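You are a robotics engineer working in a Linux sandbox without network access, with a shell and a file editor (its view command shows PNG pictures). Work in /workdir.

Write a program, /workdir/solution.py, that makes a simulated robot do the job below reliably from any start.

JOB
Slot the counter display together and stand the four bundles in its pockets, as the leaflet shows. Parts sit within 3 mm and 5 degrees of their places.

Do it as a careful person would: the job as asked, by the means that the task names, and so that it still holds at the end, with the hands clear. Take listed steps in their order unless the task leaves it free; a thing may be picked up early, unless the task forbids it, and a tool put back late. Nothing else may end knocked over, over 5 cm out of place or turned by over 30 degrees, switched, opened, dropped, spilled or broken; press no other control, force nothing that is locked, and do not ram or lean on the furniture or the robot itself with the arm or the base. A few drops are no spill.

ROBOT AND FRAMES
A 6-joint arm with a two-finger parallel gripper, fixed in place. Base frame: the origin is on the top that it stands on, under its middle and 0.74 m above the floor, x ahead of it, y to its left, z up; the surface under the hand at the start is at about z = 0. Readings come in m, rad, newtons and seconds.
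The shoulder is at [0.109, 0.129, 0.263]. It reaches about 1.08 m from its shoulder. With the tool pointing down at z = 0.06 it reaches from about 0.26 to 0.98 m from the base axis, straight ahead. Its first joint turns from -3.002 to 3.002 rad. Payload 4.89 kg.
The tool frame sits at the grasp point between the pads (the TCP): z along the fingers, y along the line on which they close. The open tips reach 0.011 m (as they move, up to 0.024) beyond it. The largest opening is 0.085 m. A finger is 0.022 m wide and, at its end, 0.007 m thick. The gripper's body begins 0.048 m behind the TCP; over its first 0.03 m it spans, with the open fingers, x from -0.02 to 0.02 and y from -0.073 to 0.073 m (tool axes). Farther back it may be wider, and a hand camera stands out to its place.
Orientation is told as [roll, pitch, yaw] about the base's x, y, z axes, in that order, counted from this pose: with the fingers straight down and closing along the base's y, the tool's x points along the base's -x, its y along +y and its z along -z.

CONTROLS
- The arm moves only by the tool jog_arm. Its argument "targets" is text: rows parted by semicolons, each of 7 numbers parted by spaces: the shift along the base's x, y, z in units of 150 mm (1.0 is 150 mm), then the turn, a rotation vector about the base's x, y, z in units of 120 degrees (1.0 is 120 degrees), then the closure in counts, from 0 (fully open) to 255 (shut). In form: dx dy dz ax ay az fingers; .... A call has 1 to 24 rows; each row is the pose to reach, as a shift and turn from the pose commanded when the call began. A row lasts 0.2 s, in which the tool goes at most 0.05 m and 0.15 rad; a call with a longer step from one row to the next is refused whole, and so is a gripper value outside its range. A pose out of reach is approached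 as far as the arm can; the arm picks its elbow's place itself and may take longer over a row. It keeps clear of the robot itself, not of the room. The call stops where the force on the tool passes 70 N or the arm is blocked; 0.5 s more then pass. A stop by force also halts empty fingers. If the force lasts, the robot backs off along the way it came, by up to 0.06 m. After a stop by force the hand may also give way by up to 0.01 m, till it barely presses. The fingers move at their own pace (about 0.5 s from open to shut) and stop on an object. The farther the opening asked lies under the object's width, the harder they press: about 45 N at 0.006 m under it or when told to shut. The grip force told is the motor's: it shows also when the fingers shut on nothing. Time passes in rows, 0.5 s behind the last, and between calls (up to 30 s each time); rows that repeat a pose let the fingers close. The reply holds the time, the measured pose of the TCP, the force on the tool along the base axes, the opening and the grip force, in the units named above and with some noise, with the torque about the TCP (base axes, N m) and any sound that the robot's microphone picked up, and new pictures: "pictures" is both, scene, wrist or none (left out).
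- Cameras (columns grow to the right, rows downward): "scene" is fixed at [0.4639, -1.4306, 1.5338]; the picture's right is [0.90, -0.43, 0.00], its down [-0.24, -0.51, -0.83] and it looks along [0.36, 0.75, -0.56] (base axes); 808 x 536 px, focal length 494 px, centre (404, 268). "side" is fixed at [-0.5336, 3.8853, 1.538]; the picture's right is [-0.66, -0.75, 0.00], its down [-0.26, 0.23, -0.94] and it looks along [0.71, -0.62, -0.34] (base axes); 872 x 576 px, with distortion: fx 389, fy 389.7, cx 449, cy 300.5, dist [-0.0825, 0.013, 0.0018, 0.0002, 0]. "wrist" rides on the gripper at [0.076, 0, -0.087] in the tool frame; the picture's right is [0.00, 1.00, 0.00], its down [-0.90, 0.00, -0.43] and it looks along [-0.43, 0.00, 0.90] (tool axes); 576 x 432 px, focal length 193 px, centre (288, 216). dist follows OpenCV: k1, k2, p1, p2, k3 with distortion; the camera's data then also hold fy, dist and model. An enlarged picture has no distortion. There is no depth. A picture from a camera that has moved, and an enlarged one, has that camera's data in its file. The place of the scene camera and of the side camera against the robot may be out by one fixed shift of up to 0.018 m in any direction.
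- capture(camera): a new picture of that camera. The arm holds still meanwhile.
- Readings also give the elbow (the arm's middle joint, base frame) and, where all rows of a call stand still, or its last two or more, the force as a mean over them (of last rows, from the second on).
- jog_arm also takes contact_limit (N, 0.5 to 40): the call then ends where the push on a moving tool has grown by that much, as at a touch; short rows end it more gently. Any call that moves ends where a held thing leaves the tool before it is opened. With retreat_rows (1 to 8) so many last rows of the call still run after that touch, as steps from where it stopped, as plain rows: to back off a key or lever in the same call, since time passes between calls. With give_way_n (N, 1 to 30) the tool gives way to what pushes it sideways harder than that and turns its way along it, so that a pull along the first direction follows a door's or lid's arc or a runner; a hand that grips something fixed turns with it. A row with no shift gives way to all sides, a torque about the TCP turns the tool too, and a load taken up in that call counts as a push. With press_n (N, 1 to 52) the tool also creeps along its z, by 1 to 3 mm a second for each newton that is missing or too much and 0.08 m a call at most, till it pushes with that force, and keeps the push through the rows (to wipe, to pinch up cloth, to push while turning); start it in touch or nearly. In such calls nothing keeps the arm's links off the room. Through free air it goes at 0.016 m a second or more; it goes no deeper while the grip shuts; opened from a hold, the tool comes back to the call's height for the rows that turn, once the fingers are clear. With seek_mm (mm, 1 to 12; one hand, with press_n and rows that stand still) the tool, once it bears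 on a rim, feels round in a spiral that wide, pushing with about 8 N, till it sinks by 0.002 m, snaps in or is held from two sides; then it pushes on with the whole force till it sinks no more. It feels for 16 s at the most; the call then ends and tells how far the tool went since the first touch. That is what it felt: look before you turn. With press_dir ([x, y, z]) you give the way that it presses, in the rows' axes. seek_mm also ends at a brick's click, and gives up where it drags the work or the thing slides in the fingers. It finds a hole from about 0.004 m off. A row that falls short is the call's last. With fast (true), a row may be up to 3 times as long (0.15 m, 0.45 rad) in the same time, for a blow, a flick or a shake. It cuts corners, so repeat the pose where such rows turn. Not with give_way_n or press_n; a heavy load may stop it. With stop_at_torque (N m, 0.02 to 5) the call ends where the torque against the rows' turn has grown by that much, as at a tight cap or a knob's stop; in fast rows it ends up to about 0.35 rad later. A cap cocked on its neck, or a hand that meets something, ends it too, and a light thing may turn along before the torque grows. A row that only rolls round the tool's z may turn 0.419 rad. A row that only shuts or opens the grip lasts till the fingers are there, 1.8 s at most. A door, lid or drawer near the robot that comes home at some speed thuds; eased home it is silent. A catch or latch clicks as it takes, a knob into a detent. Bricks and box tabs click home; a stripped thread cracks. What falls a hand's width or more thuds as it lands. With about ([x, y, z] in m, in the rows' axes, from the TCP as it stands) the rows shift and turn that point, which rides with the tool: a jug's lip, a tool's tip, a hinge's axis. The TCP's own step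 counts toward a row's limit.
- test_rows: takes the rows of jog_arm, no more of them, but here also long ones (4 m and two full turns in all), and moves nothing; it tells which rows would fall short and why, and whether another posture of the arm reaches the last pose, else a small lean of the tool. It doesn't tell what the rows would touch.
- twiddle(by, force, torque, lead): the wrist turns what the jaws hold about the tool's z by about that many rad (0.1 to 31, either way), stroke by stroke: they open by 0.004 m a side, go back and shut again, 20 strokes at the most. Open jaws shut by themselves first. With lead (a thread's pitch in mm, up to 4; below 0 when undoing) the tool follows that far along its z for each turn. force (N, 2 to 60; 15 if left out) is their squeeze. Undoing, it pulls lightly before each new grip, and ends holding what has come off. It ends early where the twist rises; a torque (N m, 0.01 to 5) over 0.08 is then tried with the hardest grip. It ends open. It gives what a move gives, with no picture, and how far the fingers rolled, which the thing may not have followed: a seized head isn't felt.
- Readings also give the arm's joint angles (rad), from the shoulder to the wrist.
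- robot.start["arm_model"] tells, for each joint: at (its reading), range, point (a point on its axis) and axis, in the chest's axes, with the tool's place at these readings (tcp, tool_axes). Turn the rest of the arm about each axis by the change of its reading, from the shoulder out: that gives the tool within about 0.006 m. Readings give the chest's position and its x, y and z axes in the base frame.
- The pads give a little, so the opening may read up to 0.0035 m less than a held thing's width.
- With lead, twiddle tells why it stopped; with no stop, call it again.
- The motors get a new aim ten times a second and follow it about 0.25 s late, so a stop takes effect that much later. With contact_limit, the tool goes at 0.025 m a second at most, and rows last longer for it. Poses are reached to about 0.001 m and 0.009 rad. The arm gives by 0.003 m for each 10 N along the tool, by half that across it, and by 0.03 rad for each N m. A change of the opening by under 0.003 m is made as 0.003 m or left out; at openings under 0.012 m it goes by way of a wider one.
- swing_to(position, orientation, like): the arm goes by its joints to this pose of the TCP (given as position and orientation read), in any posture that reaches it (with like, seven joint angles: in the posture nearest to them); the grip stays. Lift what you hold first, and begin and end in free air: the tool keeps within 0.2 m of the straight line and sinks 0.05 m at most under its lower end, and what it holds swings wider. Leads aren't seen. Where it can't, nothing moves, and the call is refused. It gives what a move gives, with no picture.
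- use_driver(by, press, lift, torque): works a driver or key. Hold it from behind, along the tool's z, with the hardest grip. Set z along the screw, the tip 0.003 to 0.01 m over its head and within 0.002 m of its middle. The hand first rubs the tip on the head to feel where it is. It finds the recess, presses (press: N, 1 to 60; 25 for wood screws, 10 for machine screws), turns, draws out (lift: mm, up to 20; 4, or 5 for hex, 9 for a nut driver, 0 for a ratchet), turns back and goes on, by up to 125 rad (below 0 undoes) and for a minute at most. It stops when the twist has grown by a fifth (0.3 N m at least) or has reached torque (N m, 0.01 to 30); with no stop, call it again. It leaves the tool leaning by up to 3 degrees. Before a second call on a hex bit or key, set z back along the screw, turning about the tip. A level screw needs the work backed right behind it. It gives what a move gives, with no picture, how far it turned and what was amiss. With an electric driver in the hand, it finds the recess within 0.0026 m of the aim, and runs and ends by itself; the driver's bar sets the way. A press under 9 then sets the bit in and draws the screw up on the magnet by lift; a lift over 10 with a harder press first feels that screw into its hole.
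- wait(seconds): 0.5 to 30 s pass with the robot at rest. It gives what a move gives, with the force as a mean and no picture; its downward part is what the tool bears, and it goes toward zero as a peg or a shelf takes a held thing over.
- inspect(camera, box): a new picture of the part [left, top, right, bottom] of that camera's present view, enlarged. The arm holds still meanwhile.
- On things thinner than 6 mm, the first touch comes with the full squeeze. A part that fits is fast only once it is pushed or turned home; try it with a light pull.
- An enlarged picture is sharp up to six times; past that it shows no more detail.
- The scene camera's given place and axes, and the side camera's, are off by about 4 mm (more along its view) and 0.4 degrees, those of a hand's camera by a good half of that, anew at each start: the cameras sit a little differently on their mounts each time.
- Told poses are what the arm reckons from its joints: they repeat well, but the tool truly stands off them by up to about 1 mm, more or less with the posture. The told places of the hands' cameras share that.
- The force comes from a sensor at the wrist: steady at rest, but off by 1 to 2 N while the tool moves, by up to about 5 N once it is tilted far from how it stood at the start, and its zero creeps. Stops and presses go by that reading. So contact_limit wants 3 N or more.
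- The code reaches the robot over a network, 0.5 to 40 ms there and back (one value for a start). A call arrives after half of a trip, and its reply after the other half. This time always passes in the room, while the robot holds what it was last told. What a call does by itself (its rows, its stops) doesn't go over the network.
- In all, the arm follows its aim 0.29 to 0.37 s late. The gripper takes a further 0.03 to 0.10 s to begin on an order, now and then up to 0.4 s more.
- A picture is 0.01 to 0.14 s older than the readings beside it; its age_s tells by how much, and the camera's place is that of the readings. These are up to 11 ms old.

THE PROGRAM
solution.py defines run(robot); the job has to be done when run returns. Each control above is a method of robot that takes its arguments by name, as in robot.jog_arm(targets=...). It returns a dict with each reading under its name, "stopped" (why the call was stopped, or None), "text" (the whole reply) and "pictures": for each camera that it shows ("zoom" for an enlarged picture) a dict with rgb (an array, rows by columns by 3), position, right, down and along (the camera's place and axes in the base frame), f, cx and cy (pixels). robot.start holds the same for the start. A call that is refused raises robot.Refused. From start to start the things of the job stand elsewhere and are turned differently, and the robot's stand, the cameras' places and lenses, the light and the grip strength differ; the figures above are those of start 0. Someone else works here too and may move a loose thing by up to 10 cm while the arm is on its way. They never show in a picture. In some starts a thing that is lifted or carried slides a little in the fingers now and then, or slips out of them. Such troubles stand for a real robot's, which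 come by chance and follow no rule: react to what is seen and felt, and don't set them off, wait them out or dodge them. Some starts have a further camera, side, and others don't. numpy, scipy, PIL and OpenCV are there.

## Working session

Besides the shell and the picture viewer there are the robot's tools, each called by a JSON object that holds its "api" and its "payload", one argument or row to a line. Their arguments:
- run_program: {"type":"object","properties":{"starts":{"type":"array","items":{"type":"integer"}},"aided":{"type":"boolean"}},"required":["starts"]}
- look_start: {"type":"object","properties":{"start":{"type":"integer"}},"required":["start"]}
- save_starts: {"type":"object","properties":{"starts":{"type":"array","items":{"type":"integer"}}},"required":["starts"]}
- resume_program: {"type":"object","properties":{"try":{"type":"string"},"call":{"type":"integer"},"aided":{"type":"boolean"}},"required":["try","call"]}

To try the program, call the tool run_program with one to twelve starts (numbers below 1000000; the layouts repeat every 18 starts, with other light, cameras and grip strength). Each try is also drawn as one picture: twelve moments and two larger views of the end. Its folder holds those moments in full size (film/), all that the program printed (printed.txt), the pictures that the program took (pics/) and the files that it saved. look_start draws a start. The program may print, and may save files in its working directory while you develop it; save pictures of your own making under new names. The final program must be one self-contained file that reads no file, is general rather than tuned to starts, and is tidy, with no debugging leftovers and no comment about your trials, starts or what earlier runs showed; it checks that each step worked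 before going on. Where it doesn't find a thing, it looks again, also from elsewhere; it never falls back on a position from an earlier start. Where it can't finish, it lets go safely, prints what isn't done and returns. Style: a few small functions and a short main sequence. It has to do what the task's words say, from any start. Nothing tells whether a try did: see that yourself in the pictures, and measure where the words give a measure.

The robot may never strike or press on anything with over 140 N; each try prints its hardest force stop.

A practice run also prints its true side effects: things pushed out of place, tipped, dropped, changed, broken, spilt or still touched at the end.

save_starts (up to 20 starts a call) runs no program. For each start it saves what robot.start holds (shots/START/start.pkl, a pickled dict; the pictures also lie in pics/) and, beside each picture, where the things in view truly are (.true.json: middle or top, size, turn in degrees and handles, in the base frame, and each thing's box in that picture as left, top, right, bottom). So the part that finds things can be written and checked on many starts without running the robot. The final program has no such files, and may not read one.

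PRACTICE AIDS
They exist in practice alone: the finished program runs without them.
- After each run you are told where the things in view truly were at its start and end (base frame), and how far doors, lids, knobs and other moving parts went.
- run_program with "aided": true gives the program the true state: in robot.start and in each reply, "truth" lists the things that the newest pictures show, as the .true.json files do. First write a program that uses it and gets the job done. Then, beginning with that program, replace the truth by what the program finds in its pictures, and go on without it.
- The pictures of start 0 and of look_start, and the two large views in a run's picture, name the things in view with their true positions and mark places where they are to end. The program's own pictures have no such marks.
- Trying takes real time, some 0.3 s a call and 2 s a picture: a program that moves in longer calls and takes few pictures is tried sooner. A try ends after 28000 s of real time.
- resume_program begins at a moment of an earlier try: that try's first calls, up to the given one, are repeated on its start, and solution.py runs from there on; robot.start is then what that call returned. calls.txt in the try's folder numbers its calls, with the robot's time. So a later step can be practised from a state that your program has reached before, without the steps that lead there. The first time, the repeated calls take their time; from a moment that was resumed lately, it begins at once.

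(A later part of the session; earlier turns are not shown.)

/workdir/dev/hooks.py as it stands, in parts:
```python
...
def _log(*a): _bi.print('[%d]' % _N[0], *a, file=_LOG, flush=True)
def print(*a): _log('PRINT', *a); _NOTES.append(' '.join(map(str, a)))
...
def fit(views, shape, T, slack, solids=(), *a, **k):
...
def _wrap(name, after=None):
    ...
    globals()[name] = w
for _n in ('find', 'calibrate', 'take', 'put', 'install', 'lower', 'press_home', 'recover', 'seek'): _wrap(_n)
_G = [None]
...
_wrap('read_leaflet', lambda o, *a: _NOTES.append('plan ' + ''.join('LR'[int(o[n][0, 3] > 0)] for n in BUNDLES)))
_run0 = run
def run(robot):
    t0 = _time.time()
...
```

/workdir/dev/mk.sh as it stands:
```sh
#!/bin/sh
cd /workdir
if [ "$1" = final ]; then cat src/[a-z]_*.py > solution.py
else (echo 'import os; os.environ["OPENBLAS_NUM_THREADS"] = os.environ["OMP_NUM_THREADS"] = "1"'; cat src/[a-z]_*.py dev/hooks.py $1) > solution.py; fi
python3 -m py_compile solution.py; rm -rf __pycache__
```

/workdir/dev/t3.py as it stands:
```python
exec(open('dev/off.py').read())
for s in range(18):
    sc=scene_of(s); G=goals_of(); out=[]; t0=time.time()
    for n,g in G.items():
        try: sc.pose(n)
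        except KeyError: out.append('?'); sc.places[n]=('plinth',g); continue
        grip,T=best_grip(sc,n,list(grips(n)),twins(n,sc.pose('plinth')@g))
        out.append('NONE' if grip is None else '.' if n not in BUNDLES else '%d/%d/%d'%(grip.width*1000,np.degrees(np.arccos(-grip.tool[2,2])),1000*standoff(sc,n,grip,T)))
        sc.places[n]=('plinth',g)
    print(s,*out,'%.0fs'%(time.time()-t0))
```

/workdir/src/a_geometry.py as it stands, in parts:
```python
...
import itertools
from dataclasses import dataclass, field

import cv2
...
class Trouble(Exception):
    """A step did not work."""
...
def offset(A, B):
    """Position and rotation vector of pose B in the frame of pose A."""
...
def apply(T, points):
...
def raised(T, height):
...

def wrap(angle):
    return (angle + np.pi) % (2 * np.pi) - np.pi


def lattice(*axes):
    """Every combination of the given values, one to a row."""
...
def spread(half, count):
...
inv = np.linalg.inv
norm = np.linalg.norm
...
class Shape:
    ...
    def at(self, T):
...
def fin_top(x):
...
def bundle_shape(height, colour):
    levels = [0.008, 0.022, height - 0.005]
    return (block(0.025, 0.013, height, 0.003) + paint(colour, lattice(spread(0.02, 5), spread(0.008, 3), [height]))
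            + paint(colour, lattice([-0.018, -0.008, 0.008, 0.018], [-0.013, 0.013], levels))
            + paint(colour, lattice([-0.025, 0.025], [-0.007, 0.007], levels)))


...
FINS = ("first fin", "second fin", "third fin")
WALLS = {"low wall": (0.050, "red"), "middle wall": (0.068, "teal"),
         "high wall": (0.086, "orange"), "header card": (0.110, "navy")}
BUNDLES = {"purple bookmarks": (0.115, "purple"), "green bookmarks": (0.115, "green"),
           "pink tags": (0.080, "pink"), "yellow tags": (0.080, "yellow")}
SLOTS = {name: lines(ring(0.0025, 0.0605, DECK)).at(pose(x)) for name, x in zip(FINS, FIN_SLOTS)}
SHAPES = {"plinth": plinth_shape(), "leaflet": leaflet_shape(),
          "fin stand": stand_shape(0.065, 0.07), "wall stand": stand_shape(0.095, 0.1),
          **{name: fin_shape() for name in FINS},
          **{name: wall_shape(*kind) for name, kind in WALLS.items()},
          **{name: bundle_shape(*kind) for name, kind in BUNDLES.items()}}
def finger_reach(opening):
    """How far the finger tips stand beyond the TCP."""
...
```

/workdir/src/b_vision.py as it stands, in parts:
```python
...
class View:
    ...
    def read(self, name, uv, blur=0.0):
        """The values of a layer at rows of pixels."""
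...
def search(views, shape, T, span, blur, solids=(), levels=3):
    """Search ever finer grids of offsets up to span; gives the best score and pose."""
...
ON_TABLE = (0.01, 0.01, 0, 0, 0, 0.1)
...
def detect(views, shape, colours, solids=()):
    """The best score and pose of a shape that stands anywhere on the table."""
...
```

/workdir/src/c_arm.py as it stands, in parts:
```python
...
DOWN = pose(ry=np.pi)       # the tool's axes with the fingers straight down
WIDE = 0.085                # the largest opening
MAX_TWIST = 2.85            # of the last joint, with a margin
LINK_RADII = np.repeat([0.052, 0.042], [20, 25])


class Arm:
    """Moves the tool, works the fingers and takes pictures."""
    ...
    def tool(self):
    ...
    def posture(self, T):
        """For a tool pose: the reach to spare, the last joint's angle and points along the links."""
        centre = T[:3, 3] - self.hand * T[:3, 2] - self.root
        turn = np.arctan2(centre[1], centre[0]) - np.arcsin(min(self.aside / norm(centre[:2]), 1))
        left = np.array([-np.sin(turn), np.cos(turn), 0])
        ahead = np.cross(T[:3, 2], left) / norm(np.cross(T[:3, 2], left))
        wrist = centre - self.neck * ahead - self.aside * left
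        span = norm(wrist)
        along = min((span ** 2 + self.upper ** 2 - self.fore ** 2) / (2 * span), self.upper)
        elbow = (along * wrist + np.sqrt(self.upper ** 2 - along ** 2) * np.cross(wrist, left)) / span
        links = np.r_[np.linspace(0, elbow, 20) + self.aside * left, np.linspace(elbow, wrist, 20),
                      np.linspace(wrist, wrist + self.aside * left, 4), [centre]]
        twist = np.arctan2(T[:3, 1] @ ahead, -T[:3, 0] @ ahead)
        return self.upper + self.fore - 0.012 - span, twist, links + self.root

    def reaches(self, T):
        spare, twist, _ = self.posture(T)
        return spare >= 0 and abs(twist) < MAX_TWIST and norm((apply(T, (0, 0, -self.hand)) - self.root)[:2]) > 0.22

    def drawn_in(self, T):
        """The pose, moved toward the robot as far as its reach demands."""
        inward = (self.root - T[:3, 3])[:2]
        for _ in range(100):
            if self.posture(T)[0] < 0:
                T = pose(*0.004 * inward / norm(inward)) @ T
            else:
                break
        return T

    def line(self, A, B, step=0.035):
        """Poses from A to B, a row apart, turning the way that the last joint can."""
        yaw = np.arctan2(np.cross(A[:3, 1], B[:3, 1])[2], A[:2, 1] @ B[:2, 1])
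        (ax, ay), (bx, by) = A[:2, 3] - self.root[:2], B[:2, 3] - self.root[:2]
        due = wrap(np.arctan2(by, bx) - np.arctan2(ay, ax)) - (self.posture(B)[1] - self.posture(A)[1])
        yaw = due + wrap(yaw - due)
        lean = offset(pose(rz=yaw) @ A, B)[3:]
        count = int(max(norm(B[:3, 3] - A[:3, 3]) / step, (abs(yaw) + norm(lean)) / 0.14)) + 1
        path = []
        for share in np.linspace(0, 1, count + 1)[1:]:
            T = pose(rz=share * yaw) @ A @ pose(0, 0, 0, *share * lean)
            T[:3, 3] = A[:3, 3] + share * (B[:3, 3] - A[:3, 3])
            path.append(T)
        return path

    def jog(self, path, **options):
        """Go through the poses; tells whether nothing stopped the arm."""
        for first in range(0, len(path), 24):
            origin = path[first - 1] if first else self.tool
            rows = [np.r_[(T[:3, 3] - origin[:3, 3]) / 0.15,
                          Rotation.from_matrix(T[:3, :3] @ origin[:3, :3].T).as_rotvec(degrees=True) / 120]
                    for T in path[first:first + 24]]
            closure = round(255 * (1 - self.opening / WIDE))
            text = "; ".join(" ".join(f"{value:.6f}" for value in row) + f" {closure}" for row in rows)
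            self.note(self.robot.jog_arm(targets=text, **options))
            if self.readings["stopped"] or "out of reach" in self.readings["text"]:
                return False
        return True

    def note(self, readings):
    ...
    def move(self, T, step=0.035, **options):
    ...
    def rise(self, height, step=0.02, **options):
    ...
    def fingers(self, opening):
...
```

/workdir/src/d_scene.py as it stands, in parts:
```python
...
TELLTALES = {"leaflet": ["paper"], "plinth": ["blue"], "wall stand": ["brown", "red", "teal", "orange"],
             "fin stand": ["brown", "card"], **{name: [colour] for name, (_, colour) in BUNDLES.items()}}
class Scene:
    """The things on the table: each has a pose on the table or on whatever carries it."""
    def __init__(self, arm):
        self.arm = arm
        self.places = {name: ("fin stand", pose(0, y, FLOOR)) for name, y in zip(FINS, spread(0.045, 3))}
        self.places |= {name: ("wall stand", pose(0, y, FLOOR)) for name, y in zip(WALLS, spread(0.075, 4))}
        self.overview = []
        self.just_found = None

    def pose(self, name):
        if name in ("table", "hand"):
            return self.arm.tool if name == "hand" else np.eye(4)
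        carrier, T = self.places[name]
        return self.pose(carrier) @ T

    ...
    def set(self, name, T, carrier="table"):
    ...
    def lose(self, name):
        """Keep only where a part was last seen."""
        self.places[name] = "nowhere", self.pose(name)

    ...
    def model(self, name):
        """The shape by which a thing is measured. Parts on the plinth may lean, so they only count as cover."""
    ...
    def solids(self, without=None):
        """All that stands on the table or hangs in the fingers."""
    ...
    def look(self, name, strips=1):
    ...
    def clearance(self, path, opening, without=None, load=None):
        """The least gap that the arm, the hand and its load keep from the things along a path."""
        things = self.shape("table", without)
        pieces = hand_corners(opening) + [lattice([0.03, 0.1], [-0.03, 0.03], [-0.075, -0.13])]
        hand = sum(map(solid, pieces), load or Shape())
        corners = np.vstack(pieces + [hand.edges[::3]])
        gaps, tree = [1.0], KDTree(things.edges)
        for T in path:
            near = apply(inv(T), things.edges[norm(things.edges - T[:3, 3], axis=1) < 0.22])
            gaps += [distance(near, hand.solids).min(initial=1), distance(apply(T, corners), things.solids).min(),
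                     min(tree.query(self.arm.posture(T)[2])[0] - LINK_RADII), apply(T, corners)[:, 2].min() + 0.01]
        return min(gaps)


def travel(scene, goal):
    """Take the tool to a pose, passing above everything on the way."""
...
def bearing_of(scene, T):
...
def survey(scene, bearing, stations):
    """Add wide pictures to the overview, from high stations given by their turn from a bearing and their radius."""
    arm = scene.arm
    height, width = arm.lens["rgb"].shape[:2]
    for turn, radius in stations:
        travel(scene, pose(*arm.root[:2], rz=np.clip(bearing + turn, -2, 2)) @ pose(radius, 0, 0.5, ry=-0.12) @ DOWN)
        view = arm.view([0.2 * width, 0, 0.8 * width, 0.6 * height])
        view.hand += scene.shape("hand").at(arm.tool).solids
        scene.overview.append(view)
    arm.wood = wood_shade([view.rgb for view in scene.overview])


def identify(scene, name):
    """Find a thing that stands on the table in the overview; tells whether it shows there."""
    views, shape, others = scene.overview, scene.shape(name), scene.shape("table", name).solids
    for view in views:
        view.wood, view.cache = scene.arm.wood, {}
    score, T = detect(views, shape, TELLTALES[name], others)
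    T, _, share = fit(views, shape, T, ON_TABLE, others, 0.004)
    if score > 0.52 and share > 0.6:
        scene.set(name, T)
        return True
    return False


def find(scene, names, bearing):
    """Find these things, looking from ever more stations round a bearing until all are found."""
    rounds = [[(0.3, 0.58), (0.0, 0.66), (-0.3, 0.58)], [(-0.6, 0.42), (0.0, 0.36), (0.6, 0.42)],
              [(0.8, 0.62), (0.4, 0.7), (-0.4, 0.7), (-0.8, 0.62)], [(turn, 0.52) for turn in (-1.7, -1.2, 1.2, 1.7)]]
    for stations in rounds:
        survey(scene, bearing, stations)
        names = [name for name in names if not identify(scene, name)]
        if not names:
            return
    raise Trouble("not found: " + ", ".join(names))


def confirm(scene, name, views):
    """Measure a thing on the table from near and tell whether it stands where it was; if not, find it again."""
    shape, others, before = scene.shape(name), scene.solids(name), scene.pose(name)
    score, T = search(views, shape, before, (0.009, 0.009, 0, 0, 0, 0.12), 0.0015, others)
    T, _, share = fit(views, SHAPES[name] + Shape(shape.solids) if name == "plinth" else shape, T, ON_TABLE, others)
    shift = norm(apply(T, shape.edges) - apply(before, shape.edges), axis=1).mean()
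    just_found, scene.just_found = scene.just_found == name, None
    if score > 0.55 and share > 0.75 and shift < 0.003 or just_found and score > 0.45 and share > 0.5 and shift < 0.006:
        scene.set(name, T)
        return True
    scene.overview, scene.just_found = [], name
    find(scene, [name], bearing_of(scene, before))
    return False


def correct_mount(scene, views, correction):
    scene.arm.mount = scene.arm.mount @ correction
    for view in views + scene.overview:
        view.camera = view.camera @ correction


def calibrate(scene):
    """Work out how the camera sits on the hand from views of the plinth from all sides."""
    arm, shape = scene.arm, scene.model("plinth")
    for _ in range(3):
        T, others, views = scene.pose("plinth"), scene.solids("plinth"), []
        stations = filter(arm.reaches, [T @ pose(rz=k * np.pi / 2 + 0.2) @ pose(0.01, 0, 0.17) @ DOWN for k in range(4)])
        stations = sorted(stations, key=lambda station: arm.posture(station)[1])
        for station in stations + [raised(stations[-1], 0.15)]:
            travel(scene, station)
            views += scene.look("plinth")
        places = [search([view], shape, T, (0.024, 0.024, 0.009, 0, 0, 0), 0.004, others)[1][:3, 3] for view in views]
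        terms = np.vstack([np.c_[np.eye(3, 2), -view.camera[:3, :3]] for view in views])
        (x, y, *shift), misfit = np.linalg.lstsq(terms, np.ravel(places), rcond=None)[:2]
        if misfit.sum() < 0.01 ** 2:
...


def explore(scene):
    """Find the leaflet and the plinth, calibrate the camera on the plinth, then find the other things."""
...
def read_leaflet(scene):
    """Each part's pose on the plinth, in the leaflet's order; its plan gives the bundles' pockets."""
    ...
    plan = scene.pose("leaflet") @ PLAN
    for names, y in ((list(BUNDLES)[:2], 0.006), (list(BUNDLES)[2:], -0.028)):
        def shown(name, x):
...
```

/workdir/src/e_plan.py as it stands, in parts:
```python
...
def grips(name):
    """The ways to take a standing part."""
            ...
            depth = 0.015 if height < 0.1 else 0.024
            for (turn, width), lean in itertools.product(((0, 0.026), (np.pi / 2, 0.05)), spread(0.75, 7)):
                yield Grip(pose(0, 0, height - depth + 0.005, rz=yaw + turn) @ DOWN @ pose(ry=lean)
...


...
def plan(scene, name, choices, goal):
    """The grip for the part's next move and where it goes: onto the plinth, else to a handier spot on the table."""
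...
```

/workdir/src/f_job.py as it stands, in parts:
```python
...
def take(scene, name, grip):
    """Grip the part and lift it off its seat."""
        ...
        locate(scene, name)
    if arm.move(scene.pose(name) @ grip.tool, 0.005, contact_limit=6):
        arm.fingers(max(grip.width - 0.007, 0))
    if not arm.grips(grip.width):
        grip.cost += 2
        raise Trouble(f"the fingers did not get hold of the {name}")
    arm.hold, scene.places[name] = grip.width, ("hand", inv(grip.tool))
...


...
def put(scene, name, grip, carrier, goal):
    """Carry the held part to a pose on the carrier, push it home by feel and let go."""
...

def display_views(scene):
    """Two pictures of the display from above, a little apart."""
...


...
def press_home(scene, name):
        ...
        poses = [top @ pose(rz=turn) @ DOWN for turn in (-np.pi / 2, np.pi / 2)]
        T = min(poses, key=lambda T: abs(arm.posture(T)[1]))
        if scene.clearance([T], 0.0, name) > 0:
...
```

View /workdir/v/a.png

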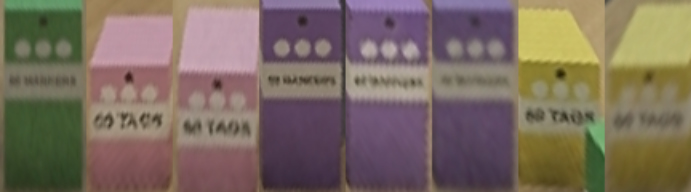

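```bash
cd /workdir && cat > dev/sub.py <<'EOF'
def sub(f,a,b):
    f=[p for p in __import__('glob').glob('/workdir/src/'+f+'_*.py')][0]
    s=open(f).read(); assert s.count(a)==1,(f,a,s.count(a)); open(f,'w').write(s.replace(a,b))
def cut(f,a,b,new):
    f=[p for p in __import__('glob').glob('/workdir/src/'+f+'_*.py')][0]
    s=open(f).read(); i=s.index(a); j=s.index(b,i) if b else len(s); open(f,'w').write(s[:i]+new+s[j:])
EOF
python3 - <<'EOF'
exec(open('dev/sub.py').read())
sub('a','''    levels = [0.008, 0.022, height - 0.005]''','''    levels = height * np.array([0.1, 0.22, 0.36, 0.94])     # clear of the band and the print''')
sub('a','''lattice([-0.018, -0.008, 0.008, 0.018], [-0.013, 0.013], levels)''','''lattice([-0.016, -0.012, 0.012, 0.016], [-0.013, 0.013], levels)''')
sub('a','''def wrap(angle):''','''def footprint(T):
    """The level pose on the table under a pose."""
    return pose(*T[:2, 3], rz=np.arctan2(T[1, 0], T[0, 0]))


def wrap(angle):''')
sub('a','''from dataclasses import dataclass, field
''','''from collections import namedtuple
from dataclasses import dataclass, field
''')
sub('c','''MAX_TWIST = 2.85            # of the last joint, with a margin
LINK_RADII = np.repeat([0.052, 0.042], [20, 25])
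''','''MAX_TURN = 1.93             # of the first joint, short of the robot's own body
MAX_TWIST = 2.85            # of the last joint, with a margin
LINK_RADII = np.repeat([0.052, 0.042], [20, 25])

Posture = namedtuple("Posture", "spare turn twist links")
''')
sub('c','''the reach to spare, the last joint's angle and points along the links."""''','''the reach to spare, the first and the last joint's angle and points along the links."""''')
sub('c','''        return self.upper + self.fore - 0.012 - span, twist, links + self.root''','''        return Posture(self.upper + self.fore - 0.012 - span, turn, twist, links + self.root)''')
sub('c','''        spare, twist, _ = self.posture(T)
        return spare >= 0 and abs(twist) < MAX_TWIST and norm((apply(T, (0, 0, -self.hand)) - self.root)[:2]) > 0.22''','''        spare, turn, twist, links = self.posture(T)
        return spare >= 0 and abs(turn) < MAX_TURN and abs(twist) < MAX_TWIST and norm((links[-1] - self.root)[:2]) > 0.22''')
sub('c','self.posture(T)[0] < 0','self.posture(T).spare < 0')
sub('c','(self.posture(B)[1] - self.posture(A)[1])','(self.posture(B).twist - self.posture(A).twist)')
sub('c','''            origin = path[first - 1] if first else self.tool
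''','''            origin, poses = path[first - 1] if first else self.tool, path[first:first + 24]
''')
sub('c','''for T in path[first:first + 24]]''','''for T in poses]''')
sub('c','''            if self.readings["stopped"] or "out of reach" in self.readings["text"]:
''','''            short = "out of reach" in self.readings["text"] and norm((self.tool - poses[-1])[:, 3]) > 0.004
            if self.readings["stopped"] or short:
''')
sub('d','self.arm.posture(T)[2]','self.arm.posture(T).links')
sub('d','arm.posture(station)[1]','arm.posture(station).twist')
sub('d','apply(T, corners)[:, 2].min() + 0.01]','apply(T, corners)[:, 2].min() + 0.002]')
sub('e','arm.posture(T)[1]','arm.posture(T).twist')
sub('e','spread(0.75, 7)','spread(1.0, 9)')
sub('d','''    for turn, radius in stations:
        travel(scene, pose(*arm.root[:2], rz=np.clip(bearing + turn, -2, 2)) @ pose(radius, 0, 0.5, ry=-0.12) @ DOWN)
''','''    for turn, radius in stations:
        angle = np.clip(np.clip(bearing, -1.1, 1.1) + turn, -1.45, 1.45)
        travel(scene, pose(*arm.root[:2], rz=angle) @ pose(radius, 0, 0.5, ry=-0.12) @ DOWN)
''')
cut('d','def identify(','def find(','''def rests(scene, name):
    """The ways in which a thing may rest on the table; a bundle that is looked for again may have fallen over."""
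    if name not in BUNDLES or name not in scene.handled:
        return [np.eye(4)]
    half = BUNDLES[name][0] / 2
    return [np.eye(4), pose(0, half, 0.013, rx=np.pi / 2), pose(-half, 0, 0.025, ry=np.pi / 2)]


def identify(scene, name):
    """Find a thing on the table in the overview; tells whether it shows there."""
    views, others = scene.overview, scene.shape("table", name).solids
    for view in views:
        view.wood, view.cache = scene.arm.wood, {}
    (score, T), rest = max(((detect(views, scene.shape(name).at(rest), TELLTALES[name], others), rest)
                            for rest in rests(scene, name)), key=lambda result: result[0][0])
    T, _, share = fit(views, scene.model(name).at(rest), T, ON_TABLE, others, 0.004)
    if score > 0.52 and share > 0.6:
        scene.set(name, T @ rest)
        return True
    return False


''')
sub('d','''        self.just_found = None

    def pose''','''        self.handled = set()
        self.just_found = None

    def pose''')
sub('d','a bundle that is looked for again may','a bundle that was handled may')
cut('d','def confirm(','def correct_mount(','''def look_for(scene, name):
    """Find a thing anew, beginning round where it was last seen."""
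    scene.overview, scene.just_found = [], name
    find(scene, [name], bearing_of(scene, scene.pose(name)))


def confirm(scene, name, views):
    """Measure a thing on the table from near and tell whether it stands where it was; if not, find it again."""
    before, others = footprint(scene.pose(name)), scene.solids(name)
    rest = inv(before) @ scene.pose(name)
    shape = scene.model(name).at(rest)
    score, T = search(views, shape, before, (0.009, 0.009, 0, 0, 0, 0.12), 0.0015, others)
    T, _, share = fit(views, shape, T, ON_TABLE, others)
    shift = norm(apply(T, shape.edges) - apply(before, shape.edges), axis=1).mean()
    least, leeway = (1.0, 0.006) if scene.just_found == name else (1.35, 0.003)
    if score + share > least and shift < leeway:
        scene.set(name, T @ rest)
        scene.just_found = None
        return True
    look_for(scene, name)
    return False


''')
sub('d','''        if name in ("table", "hand"):
''','''        if name in ("table", "hand", "unknown"):
''')
sub('d','''"nowhere", self.pose(name)''','''"unknown", self.pose(name)''')
cut('f','def display_views(',None,'''def display_views(scene, turn=0.0):
    """Two pictures of the display from above, a little apart, with the hand turned by about this much."""
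    arm = scene.arm
    for _ in range(3):
        T = scene.pose("plinth")
        yaw = np.arctan2(-arm.tool[0, 1], arm.tool[1, 1]) + turn
        pairs = [[pose(*T[:2, 3], 0.28, rz=yaw + more) @ pose(0.07, side, 0) @ DOWN for side in (-0.045, 0.045)]
                 for more in (0, 0.5, -0.5, 1.5, -1.5, np.pi)]
        usable = (pair for pair in pairs if all(map(arm.reaches, pair)) and scene.clearance(pair, arm.opening) > 0.02)
        views = []
        for station in next(usable, pairs[0]):
            travel(scene, station)
            views += scene.look("plinth")
        if confirm(scene, "plinth", views):
            return views
    raise Trouble("the plinth could not be measured")


def misfit(scene, name, views):
    """How far the middle of a part is off its place on the plinth, as shift and turn; None if it doesn't show there."""
    shape, others, goal = SHAPES[name], scene.solids(name), scene.pose(name)
    middle = pose(z=shape.edges[:, 2].max() / 2)
    near = search(views, shape, goal, (0.004, 0.003, 0, 0, 0, 0.06), 0.001, others)
    proud = search(views, shape, raised(goal, 0.008), (0.003, 0.003, 0.006, 0, 0, 0), 0.001, others)
    score, T = proud if proud[0] > near[0] + 0.02 else near
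    T, _, share = fit(views, shape, T, (0.002, 0.002, 0.002, 0.01, 0.02, 0.02), others, 0.001)
    return offset(goal @ middle, T @ middle) if score + share > 1.1 else None


def in_place(error):
    return error is not None and norm(error[:2]) < 0.0028 and error[2] < 0.0028 and norm(error[3:]) < np.radians(4.5)


def press_home(scene, name):
    """Press on a panel's top edge with the shut fingers."""
    arm = scene.arm
    arm.fingers(0.0)
    for x in (0.006,) if name in FINS else (-0.03, 0.03):
        top = scene.pose(name) @ pose(x, 0, (fin_top(x) if name in FINS else WALLS[name][0]) + finger_reach(0))
        poses = [top @ pose(rz=turn) @ DOWN for turn in (-np.pi / 2, np.pi / 2)]
        T = min(poses, key=lambda T: abs(arm.posture(T).twist))
        if scene.clearance([T], 0.0, name) > 0:
            travel(scene, raised(T, 0.04))
            arm.move(raised(T, -0.012), 0.004, contact_limit=15 if name in FINS else 35)
            arm.rise(0.05)


def check(scene, name):
    """Measure a part on the plinth, pressing a panel home if it stands proud; in doubt, look from other sides."""
    error = None
    for turn in (0.0, 0.8, -1.6):
        seen = misfit(scene, name, display_views(scene, turn))
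        error = error if seen is None else seen
        if name not in BUNDLES and seen is not None and seen[2] > 0.0018:
            press_home(scene, name)
        elif in_place(error):
            break
    return error


def let_go(scene, name, grip):
    """Set a held part down right where it is, open the fingers and rise clear."""
    arm = scene.arm
    if arm.hold:
        arm.rise(-max(scene.pose(name)[2, 3], 0) - 0.004, 0.004, contact_limit=4)
    arm.fingers(max(arm.opening, grip.release))
    arm.rise(max(0.19 - arm.tool[2, 3], 0.05), 0.012)


def recover(scene, name, grip, origin, place):
    """After a step went wrong: free the hand and work out where the part is likely to be."""
    if scene.arm.hold:
        try:
            return put(scene, name, grip, *origin)
        except Trouble as trouble:
            print(f"It could not be put back: {trouble}.")
    if scene.carrier(name) == "hand":
        scene.lose(name)
    let_go(scene, name, grip)
    if scene.carrier(name) == "unknown" and name in scene.handled:
        for carrier, T in (place, origin):
            gap = norm((scene.pose(carrier) @ T - scene.pose(name))[:2, 3])
            if carrier != "table" and gap < (0.02 if carrier == "plinth" else 1.0):
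                scene.places[name] = carrier, T
                break


def install(scene, name, goal):
    """Bring a part to its place on the plinth and check it there."""
    choices = list(grips(name))
    for _ in range(10):
        if scene.carrier(name) == "unknown":
            if name not in BUNDLES:
                break
            look_for(scene, name)
        grip, place = plan(scene, name, choices, goal)
        origin = scene.places[name]
        try:
            take(scene, name, grip)
            put(scene, name, grip, *place)
        except Trouble as trouble:
            print(f"Trying again: {trouble}.")
            recover(scene, name, grip, origin, place)
        if scene.carrier(name) == "plinth":
            error = check(scene, name)
            if error is None:
                scene.lose(name)
            elif in_place(error) or "bookmarks" not in name:
                return
    raise Trouble(f"the {name} could not be brought to its place")


def run(robot):
    scene = Scene(Arm(robot))
    try:
        explore(scene)
        goals = read_leaflet(scene)
        for name, goal in goals.items():
            install(scene, name, goal)
        views = display_views(scene) + display_views(scene, 1.0)
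        missing = [name for name in goals if not in_place(misfit(scene, name, views))]
    except (Trouble, robot.Refused) as trouble:
        print(f"Stopped: {trouble}.")
        missing = [name for name in (*FINS, *WALLS, *BUNDLES) if scene.carrier(name) != "plinth"]
    print("Not in place: " + ", ".join(missing) if missing else "The display is complete.")
''')
sub('f','''    if arm.move(scene.pose(name) @ grip.tool, 0.005, contact_limit=6):''','''    scene.handled.add(name)
    if arm.move(scene.pose(name) @ grip.tool, 0.005, contact_limit=6):''')
s=open('dev/hooks.py').read()
s=s.replace("_run0 = run\n","_wrap('misfit', lambda o, sc, n, *a: _log('MISFIT', n, None if o is None else o * _K))\n_run0 = run\n").replace("'recover', 'seek')","'recover', 'look_for', 'check', 'let_go')")
open('dev/hooks.py','w').write(s)
EOF
sed -n 1,20p src/f_job.py >/dev/null; dev/mk.sh
```

```text
(no output)
```

```bash
cd /workdir && python3 - <<'EOF'
exec(open('dev/sub.py').read())
sub('f','''            scene.lose(name)
            raise Trouble(f"the {name} is not in its stand")''','''            raise Trouble(f"the {name} does not show in the {base}")''')
sub('c','''            self.note(self.robot.jog_arm(targets=text, **options))
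''','''            try:
                self.note(self.robot.jog_arm(targets=text, **options))
            except self.robot.Refused as refusal:
                raise Trouble(f"a move was refused ({refusal})") from refusal
''')
sub('f','''        grip.cost += 2
''','')
sub('f','''def misfit(scene, name, views):''','''def misfit(scene, name, goal, views):''')
sub('f','''scene.solids(name), scene.pose(name)
    middle''','''scene.solids(name), scene.pose("plinth") @ goal
    middle''')
sub('f','def check(scene, name):','def check(scene, name, goal):')
sub('f','misfit(scene, name, display_views(scene, turn))','misfit(scene, name, goal, display_views(scene, turn))')
cut('f','def let_go(',None,'''def recover(scene, name, grip, origin, place):
    """After a step went wrong: put the part back or set it down, rise clear and note where it is likely to be."""
    arm = scene.arm
    if arm.hold:
        try:
            return put(scene, name, grip, *origin)
        except Trouble as trouble:
            print(f"It could not be put back: {trouble}.")
    if arm.hold:
        arm.hold = 0.0
        arm.rise(-0.004 - scene.pose(name)[2, 3], 0.004, contact_limit=4)
    if scene.carrier(name) == "hand":
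        scene.lose(name)
        if place[0] == "plinth" and norm((scene.pose("plinth") @ place[1] - scene.pose(name))[:2, 3]) < 0.02:
            scene.places[name] = place
        elif origin[0] != "table":
            scene.places[name] = origin
    arm.fingers(max(arm.opening, grip.release))
    arm.rise(max(0.19 - arm.tool[2, 3], 0.05), 0.012)


def install(scene, name, goal):
    """Bring a part to its place on the plinth and check it there."""
    choices = list(grips(name))
    for _ in range(8):
        grip, place = plan(scene, name, choices, goal)
        origin = scene.places[name]
        try:
            take(scene, name, grip)
            put(scene, name, grip, *place)
        except Trouble as trouble:
            print(f"Trying again: {trouble}.")
            grip.cost += 0.4
            recover(scene, name, grip, origin, place)
        if scene.carrier(name) == "plinth":
            error = check(scene, name, goal)
            if error is None or norm(error[:3]) > 0.007:
                scene.lose(name)
            elif name in BOOKMARKS and not in_place(error):     # they stand high enough to be taken again
                scene.places[name] = "plinth", goal @ pose(*error[:2], rz=error[5])
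            else:
                return
        if scene.carrier(name) == "unknown":
            if name not in BUNDLES:
                break
            look_for(scene, name)
    raise Trouble(f"the {name} could not be brought to its place")


def run(robot):
    scene = Scene(Arm(robot))
    try:
        explore(scene)
        goals = read_leaflet(scene)
        for name, goal in goals.items():
            install(scene, name, goal)
        views = display_views(scene) + display_views(scene, 1.0)
        missing = [name for name, goal in goals.items() if not in_place(misfit(scene, name, goal, views))]
    except Trouble as trouble:
        print(f"Stopped: {trouble}.")
        scene.arm.rise(0.05)
        missing = [name for name in (*FINS, *WALLS, *BUNDLES) if scene.carrier(name) != "plinth"]
    print("Not in place: " + ", ".join(missing) if missing else "The display is complete.")
''')
sub('a','''BUNDLES = {"purple bookmarks": (0.115, "purple"), "green bookmarks": (0.115, "green"),
           "pink tags": (0.080, "pink"), "yellow tags": (0.080, "yellow")}
''','''BOOKMARKS = {"purple bookmarks": (0.115, "purple"), "green bookmarks": (0.115, "green")}
TAGS = {"pink tags": (0.080, "pink"), "yellow tags": (0.080, "yellow")}
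BUNDLES = BOOKMARKS | TAGS
''')
sub('d','((list(BUNDLES)[:2], 0.006), (list(BUNDLES)[2:], -0.028))','((list(BOOKMARKS), 0.006), (list(TAGS), -0.028))')
EOF
dev/mk.sh; sed -i 's/\.posture(\([^()]*\))\[1\]/.posture(\1).twist/' dev/t3.py; time python3 dev/t3.py 2>&1 | tail -30 | cut -c1-200
```

```text
0 . . . . . . 26/0/0 26/0/0 50/14/0 50/0/10 . 4s
1 . . . . . . 50/28/0 26/14/0 50/0/0 50/0/10 . 4s
2 . . . . . . 26/0/0 26/0/0 50/0/0 50/0/10 . 4s
3 . . . . . . 26/0/0 26/0/0 50/0/0 NONE . 2s
4 . . . . . . 26/0/0 26/0/0 50/0/0 NONE . 2s
5 . . . . . . 26/0/0 26/0/0 50/14/0 50/0/10 . 3s
6 . . . . . . 26/0/0 26/0/0 50/0/0 50/0/10 . 5s
7 . . . . . . 26/0/0 26/0/0 50/0/0 NONE . 2s
8 . . . . . . 26/0/0 26/0/0 50/0/0 50/0/10 . 4s
9 . . . . . . 26/0/0 26/0/0 50/0/0 50/0/10 . 4s
10 . . . . . . 26/0/0 26/0/0 50/0/0 50/0/10 . 4s
11 . . . . . . 26/0/0 26/14/0 50/0/0 50/0/10 . 5s
12 . . . . . . 26/0/0 26/14/0 50/0/0 50/14/12 . 2s
13 . . . . . . 26/0/0 26/0/0 50/0/0 ? . 2s
14 . . . . . . 26/0/0 26/0/0 50/0/0 50/0/10 . 4s
15 . . . . . . 26/0/0 26/0/0 50/0/0 50/0/10 . 5s
16 . . . . . . 26/0/0 26/0/0 50/0/0 50/0/10 . 4s
17 . . . . . . 26/0/0 26/0/0 50/0/0 50/0/10 . 3s
real	1m2.499s
user	1m1.402s
sys	0m0.256s
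```

{"api": "run_program", "payload": {
  "starts": [17,19,30,31,33,34],
  "aided": true
}}

```text
start 17: the program ran to its end; ended at 624 s after 431 calls; force stops 0; side effects: none; picture: runs/016_start17/film.png
truly, at the start (base frame, m): display plinth middle [0.503, -0.491, 0.014], turned -77.0 degrees; side fin middle [0.266, -0.673, 0.069], turned 104.0 degrees; side fin middle [0.31, -0.662, 0.069], turned 104.0 degrees; side fin middle [0.354, -0.651, 0.069], turned 104.0 degrees; low wall middle [0.747, -0.263, 0.035], turned 74.0 degrees; middle wall middle [0.699, -0.25, 0.044], turned 74.0 degrees; high wall middle [0.651, -0.236, 0.053], turned 74.0 degrees; header card middle [0.603, -0.223, 0.065], turned 74.0 degrees; gift tag bundle middle [0.339, -0.354, 0.04], turned -156.0 degrees; gift tag bundle middle [0.231, -0.544, 0.04], turned -4.0 degrees; bookmark bundle middle [0.162, -0.757, 0.058], turned 91.0 degrees; bookmark bundle middle [0.217, -0.818, 0.058], turned 175.0 degrees; card box middle [-0.169, -0.552, 0.018], turned 53.0 degrees; panel stand middle [0.31, -0.662, 0.013], turned 104.0 degrees; display leaflet middle [0.204, -0.26, 0.133], turned 50.0 degrees
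truly, at the end (base frame, m): display plinth middle [0.502, -0.491, 0.014], turned -77.0 degrees; side fin middle [0.519, -0.549, 0.069], turned 13.0 degrees; side fin middle [0.505, -0.49, 0.069], turned 13.0 degrees; side fin middle [0.492, -0.431, 0.069], turned 13.0 degrees; low wall middle [0.462, -0.5, 0.054], turned 103.0 degrees; middle wall middle [0.495, -0.493, 0.063], turned 103.0 degrees; high wall middle [0.528, -0.485, 0.071], turned -77.0 degrees; header card middle [0.553, -0.479, 0.135], turned 103.0 degrees; gift tag bundle middle [0.47, -0.467, 0.068], turned -77.0 degrees; gift tag bundle middle [0.485, -0.526, 0.068], turned 103.0 degrees; bookmark bundle middle [0.505, -0.459, 0.086], turned 103.0 degrees; bookmark bundle middle [0.518, -0.518, 0.086], turned 103.0 degrees; panel stand middle [0.675, -0.243, 0.013], turned 74.0 degrees; panel stand middle [0.31, -0.662, 0.013], turned 104.0 degrees
639s cpu 59; plan RLRL; F[166] wall stand; T[166] the wall stand had to be looked for again; The display is complete.

start 19: the program ran to its end; ended at 627 s after 429 calls; force stops 0; side effects: none; picture: runs/016_start19/film.png
truly, at the start (base frame, m): display plinth middle [0.446, -0.575, 0.014], turned -118.0 degrees; side fin middle [0.184, -0.746, 0.069], turned 157.0 degrees; side fin middle [0.202, -0.704, 0.069], turned 157.0 degrees; side fin middle [0.22, -0.663, 0.069], turned 157.0 degrees; low wall middle [0.658, -0.456, 0.035], turned 45.0 degrees; middle wall middle [0.623, -0.421, 0.044], turned 45.0 degrees; high wall middle [0.587, -0.385, 0.053], turned 45.0 degrees; header card middle [0.552, -0.35, 0.065], turned 45.0 degrees; gift tag bundle middle [0.642, -0.63, 0.04], turned -131.0 degrees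; gift tag bundle middle [0.302, -0.807, 0.04], turned 61.0 degrees; bookmark bundle middle [0.279, -0.973, 0.058], turned -15.0 degrees; bookmark bundle middle [0.408, -0.831, 0.058], turned -54.0 degrees; card box middle [-0.134, -0.658, 0.018], turned 53.0 degrees; panel stand middle [0.202, -0.704, 0.013], turned 157.0 degrees; tape roll middle [-0.311, -0.509, 0.024], turned -135.0 degrees
truly, at the end (base frame, m): display plinth middle [0.446, -0.575, 0.014], turned -118.0 degrees; side fin middle [0.421, -0.629, 0.069], turned -28.0 degrees; side fin middle [0.449, -0.576, 0.069], turned -28.0 degrees; side fin middle [0.478, -0.522, 0.069], turned -28.0 degrees; low wall middle [0.409, -0.555, 0.054], turned 62.0 degrees; middle wall middle [0.439, -0.57, 0.062], turned 62.0 degrees; high wall middle [0.469, -0.586, 0.071], turned 62.0 degrees; header card middle [0.492, -0.598, 0.135], turned 62.0 degrees; gift tag bundle middle [0.438, -0.538, 0.068], turned -118.0 degrees; gift tag bundle middle [0.409, -0.591, 0.068], turned 62.0 degrees; bookmark bundle middle [0.468, -0.551, 0.086], turned 62.0 degrees; bookmark bundle middle [0.439, -0.606, 0.086], turned 62.0 degrees; panel stand middle [0.605, -0.403, 0.013], turned 45.0 degrees; panel stand middle [0.202, -0.704, 0.013], turned 156.0 degrees; display leaflet middle [0.276, -0.29, 0.133], turned 42.0 degrees
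649s cpu 59; plan RLRL; The display is complete.

start 30: the program ran to its end; ended at 961 s after 650 calls; force stops 0; side effects: disp middle on the floor; picture: runs/016_start30/film.png
truly, at the start (base frame, m): display plinth middle [0.503, -0.56, 0.014], turned 23.0 degrees; side fin middle [0.257, -0.711, 0.069], turned 131.0 degrees; side fin middle [0.291, -0.682, 0.069], turned 131.0 degrees; side fin middle [0.325, -0.652, 0.069], turned 131.0 degrees; low wall middle [0.791, -0.434, 0.035], turned 51.0 degrees; middle wall middle [0.753, -0.402, 0.044], turned 51.0 degrees; high wall middle [0.714, -0.371, 0.053], turned 51.0 degrees; header card middle [0.675, -0.339, 0.065], turned 51.0 degrees; gift tag bundle middle [0.145, -0.821, 0.04], turned -89.0 degrees; gift tag bundle middle [0.339, -0.903, 0.04], turned -17.0 degrees; bookmark bundle middle [0.454, -0.767, 0.058], turned 178.0 degrees; bookmark bundle middle [0.216, -0.898, 0.058], turned -70.0 degrees; display leaflet middle [0.364, -0.312, 0.133], turned 35.0 degrees
truly, at the end (base frame, m): low wall middle [0.791, -0.434, 0.035], turned 51.0 degrees; header card middle [0.688, -0.324, 0.065], turned 51.0 degrees; gift tag bundle middle [0.145, -0.821, 0.04], turned -89.0 degrees; gift tag bundle middle [0.339, -0.903, 0.04], turned -17.0 degrees; bookmark bundle middle [0.454, -0.767, 0.058], turned 178.0 degrees; bookmark bundle middle [0.216, -0.898, 0.058], turned -70.0 degrees; panel stand middle [0.733, -0.386, 0.013], turned 51.0 degrees; display leaflet middle [0.364, -0.312, 0.133], turned 35.0 degrees
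1136s cpu 140; plan RLRL; blocked[230] middle wall; blocked[264] middle wall; blocked[304] middle wall; blocked[328] middle wall; blocked[354] middle wall; T[354] the middle wall does not go in; T[402] not found: wall stand; It could not be put back: not found: wall stand.; T[457] not found: wall stand; T[509] not found: wall stand; T[561] not found: wall stand; T[571] the fingers did not get hold of the middle wall; T[583] the fingers did not get hold of the middle wall; T[637] not found: wall stand; T[647] the fingers did not get hold of the middle wall; T[649] the middle wall could not be brought to its place; Stopped: the middle wall could not be brought to its place.; Not in place: low wall, middle wall, header card, purple bookmarks, green bookmarks, pink tags, yellow tags

start 31: the program ran to its end; ended at 616 s after 431 calls; force stops 0; side effects: none; picture: runs/016_start31/film.png
truly, at the start (base frame, m): display plinth middle [0.417, -0.524, 0.014], turned 59.0 degrees; side fin middle [0.216, -0.708, 0.069], turned 137.0 degrees; side fin middle [0.246, -0.675, 0.069], turned 137.0 degrees; side fin middle [0.277, -0.642, 0.069], turned 137.0 degrees; low wall middle [0.73, -0.392, 0.035], turned 42.0 degrees; middle wall middle [0.697, -0.355, 0.044], turned 42.0 degrees; high wall middle [0.663, -0.318, 0.053], turned 42.0 degrees; header card middle [0.63, -0.281, 0.065], turned 42.0 degrees; gift tag bundle middle [0.389, -0.724, 0.04], turned 75.0 degrees; gift tag bundle middle [0.291, -0.825, 0.04], turned -123.0 degrees; bookmark bundle middle [0.147, -0.824, 0.058], turned -11.0 degrees; bookmark bundle middle [0.384, -0.816, 0.058], turned 113.0 degrees; panel stand middle [0.246, -0.675, 0.013], turned 137.0 degrees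; display leaflet middle [0.296, -0.251, 0.133], turned 62.0 degrees
truly, at the end (base frame, m): display plinth middle [0.417, -0.524, 0.014], turned 59.0 degrees; side fin middle [0.446, -0.472, 0.069], turned 148.0 degrees; side fin middle [0.414, -0.524, 0.069], turned 149.0 degrees; side fin middle [0.382, -0.576, 0.069], turned 149.0 degrees; low wall middle [0.453, -0.547, 0.053], turned -122.0 degrees; middle wall middle [0.424, -0.529, 0.062], turned -121.0 degrees; high wall middle [0.395, -0.511, 0.072], turned -122.0 degrees; header card middle [0.373, -0.499, 0.135], turned -122.0 degrees; gift tag bundle middle [0.423, -0.563, 0.068], turned 59.0 degrees; gift tag bundle middle [0.455, -0.511, 0.068], turned -121.0 degrees; bookmark bundle middle [0.394, -0.546, 0.086], turned -122.0 degrees; bookmark bundle middle [0.426, -0.494, 0.086], turned 59.0 degrees; panel stand middle [0.246, -0.675, 0.013], turned 137.0 degrees; panel stand middle [0.68, -0.337, 0.013], turned 42.0 degrees; display leaflet middle [0.296, -0.251, 0.133], turned 62.0 degrees
639s cpu 54; plan RLRL; The display is complete.

start 33: the program ran to its end; ended at 729 s after 543 calls; force stops 0; side effects: none; picture: runs/016_start33/film.png
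truly, at the start (base frame, m): display plinth middle [0.371, -0.481, 0.014], turned -98.0 degrees; side fin middle [0.153, -0.636, 0.069], turned 155.0 degrees; side fin middle [0.172, -0.595, 0.069], turned 155.0 degrees; side fin middle [0.191, -0.554, 0.069], turned 155.0 degrees; low wall middle [0.556, -0.309, 0.035], turned 42.0 degrees; middle wall middle [0.523, -0.272, 0.044], turned 42.0 degrees; high wall middle [0.489, -0.234, 0.053], turned 42.0 degrees; header card middle [0.456, -0.197, 0.065], turned 42.0 degrees; gift tag bundle middle [0.32, -0.671, 0.04], turned -21.0 degrees; gift tag bundle middle [0.267, -0.785, 0.04], turned -81.0 degrees; bookmark bundle middle [0.126, -0.828, 0.058], turned -146.0 degrees; bookmark bundle middle [0.045, -0.719, 0.058], turned -106.0 degrees; display leaflet middle [0.167, -0.233, 0.133], turned 36.0 degrees; panel stand middle [0.506, -0.253, 0.013], turned 42.0 degrees; panel stand middle [0.172, -0.595, 0.013], turned 155.0 degrees
truly, at the end (base frame, m): display plinth middle [0.371, -0.48, 0.014], turned -98.0 degrees; side fin middle [0.366, -0.542, 0.069], turned -8.0 degrees; side fin middle [0.374, -0.482, 0.069], turned -8.0 degrees; side fin middle [0.382, -0.422, 0.069], turned -8.0 degrees; low wall middle [0.33, -0.475, 0.053], turned -98.0 degrees; middle wall middle [0.364, -0.48, 0.062], turned -98.0 degrees; high wall middle [0.397, -0.485, 0.071], turned -98.0 degrees; header card middle [0.422, -0.489, 0.135], turned -98.0 degrees; gift tag bundle middle [0.351, -0.447, 0.068], turned 82.0 degrees; gift tag bundle middle [0.342, -0.508, 0.068], turned 82.0 degrees; bookmark bundle middle [0.385, -0.453, 0.086], turned -98.0 degrees; bookmark bundle middle [0.376, -0.512, 0.086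], turned -98.0 degrees; panel stand middle [0.506, -0.253, 0.013], turned 42.0 degrees; panel stand middle [0.172, -0.595, 0.013], turned 155.0 degrees; display leaflet middle [0.167, -0.233, 0.133], turned 36.0 degrees
802s cpu 61; plan RLRL; blocked[194] high wall; blocked[238] high wall; blocked[276] high wall; The display is complete.

start 34: the program ran to its end; ended at 692 s after 500 calls; force stops 0; side effects: none; picture: runs/016_start34/film.png
truly, at the start (base frame, m): display plinth middle [0.563, -0.571, 0.014], turned 144.0 degrees; side fin middle [0.302, -0.706, 0.069], turned 153.0 degrees; side fin middle [0.323, -0.666, 0.069], turned 153.0 degrees; side fin middle [0.343, -0.626, 0.069], turned 153.0 degrees; low wall middle [0.744, -0.391, 0.035], turned 33.0 degrees; middle wall middle [0.717, -0.349, 0.044], turned 33.0 degrees; high wall middle [0.69, -0.307, 0.053], turned 33.0 degrees; header card middle [0.663, -0.265, 0.065], turned 33.0 degrees; gift tag bundle middle [0.751, -0.535, 0.04], turned -132.0 degrees; gift tag bundle middle [0.152, -0.692, 0.04], turned -109.0 degrees; bookmark bundle middle [0.241, -0.857, 0.058], turned 117.0 degrees; bookmark bundle middle [0.419, -0.445, 0.058], turned -30.0 degrees; display leaflet middle [0.322, -0.283, 0.133], turned 46.0 degrees; panel stand middle [0.323, -0.666, 0.013], turned 153.0 degrees
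truly, at the end (base frame, m): display plinth middle [0.564, -0.569, 0.014], turned 143.0 degrees; side fin middle [0.514, -0.536, 0.069], turned -127.0 degrees; side fin middle [0.563, -0.573, 0.069], turned -127.0 degrees; side fin middle [0.612, -0.609, 0.069], turned -127.0 degrees; low wall middle [0.59, -0.536, 0.053], turned -37.0 degrees; middle wall middle [0.569, -0.563, 0.062], turned -37.0 degrees; high wall middle [0.549, -0.591, 0.071], turned -37.0 degrees; header card middle [0.534, -0.612, 0.135], turned -37.0 degrees; gift tag bundle middle [0.603, -0.568, 0.068], turned 142.0 degrees; gift tag bundle middle [0.554, -0.531, 0.068], turned 143.0 degrees; bookmark bundle middle [0.583, -0.595, 0.086], turned 143.0 degrees; bookmark bundle middle [0.534, -0.559, 0.086], turned -37.0 degrees; panel stand middle [0.703, -0.328, 0.013], turned 33.0 degrees; display leaflet middle [0.322, -0.283, 0.133], turned 46.0 degrees; panel stand middle [0.322, -0.666, 0.013], turned 153.0 degrees
744s cpu 61; plan RLRL; blocked[145] second fin; T[379] the part slipped out of the fingers; F[390] pink tags; The display is complete.
```

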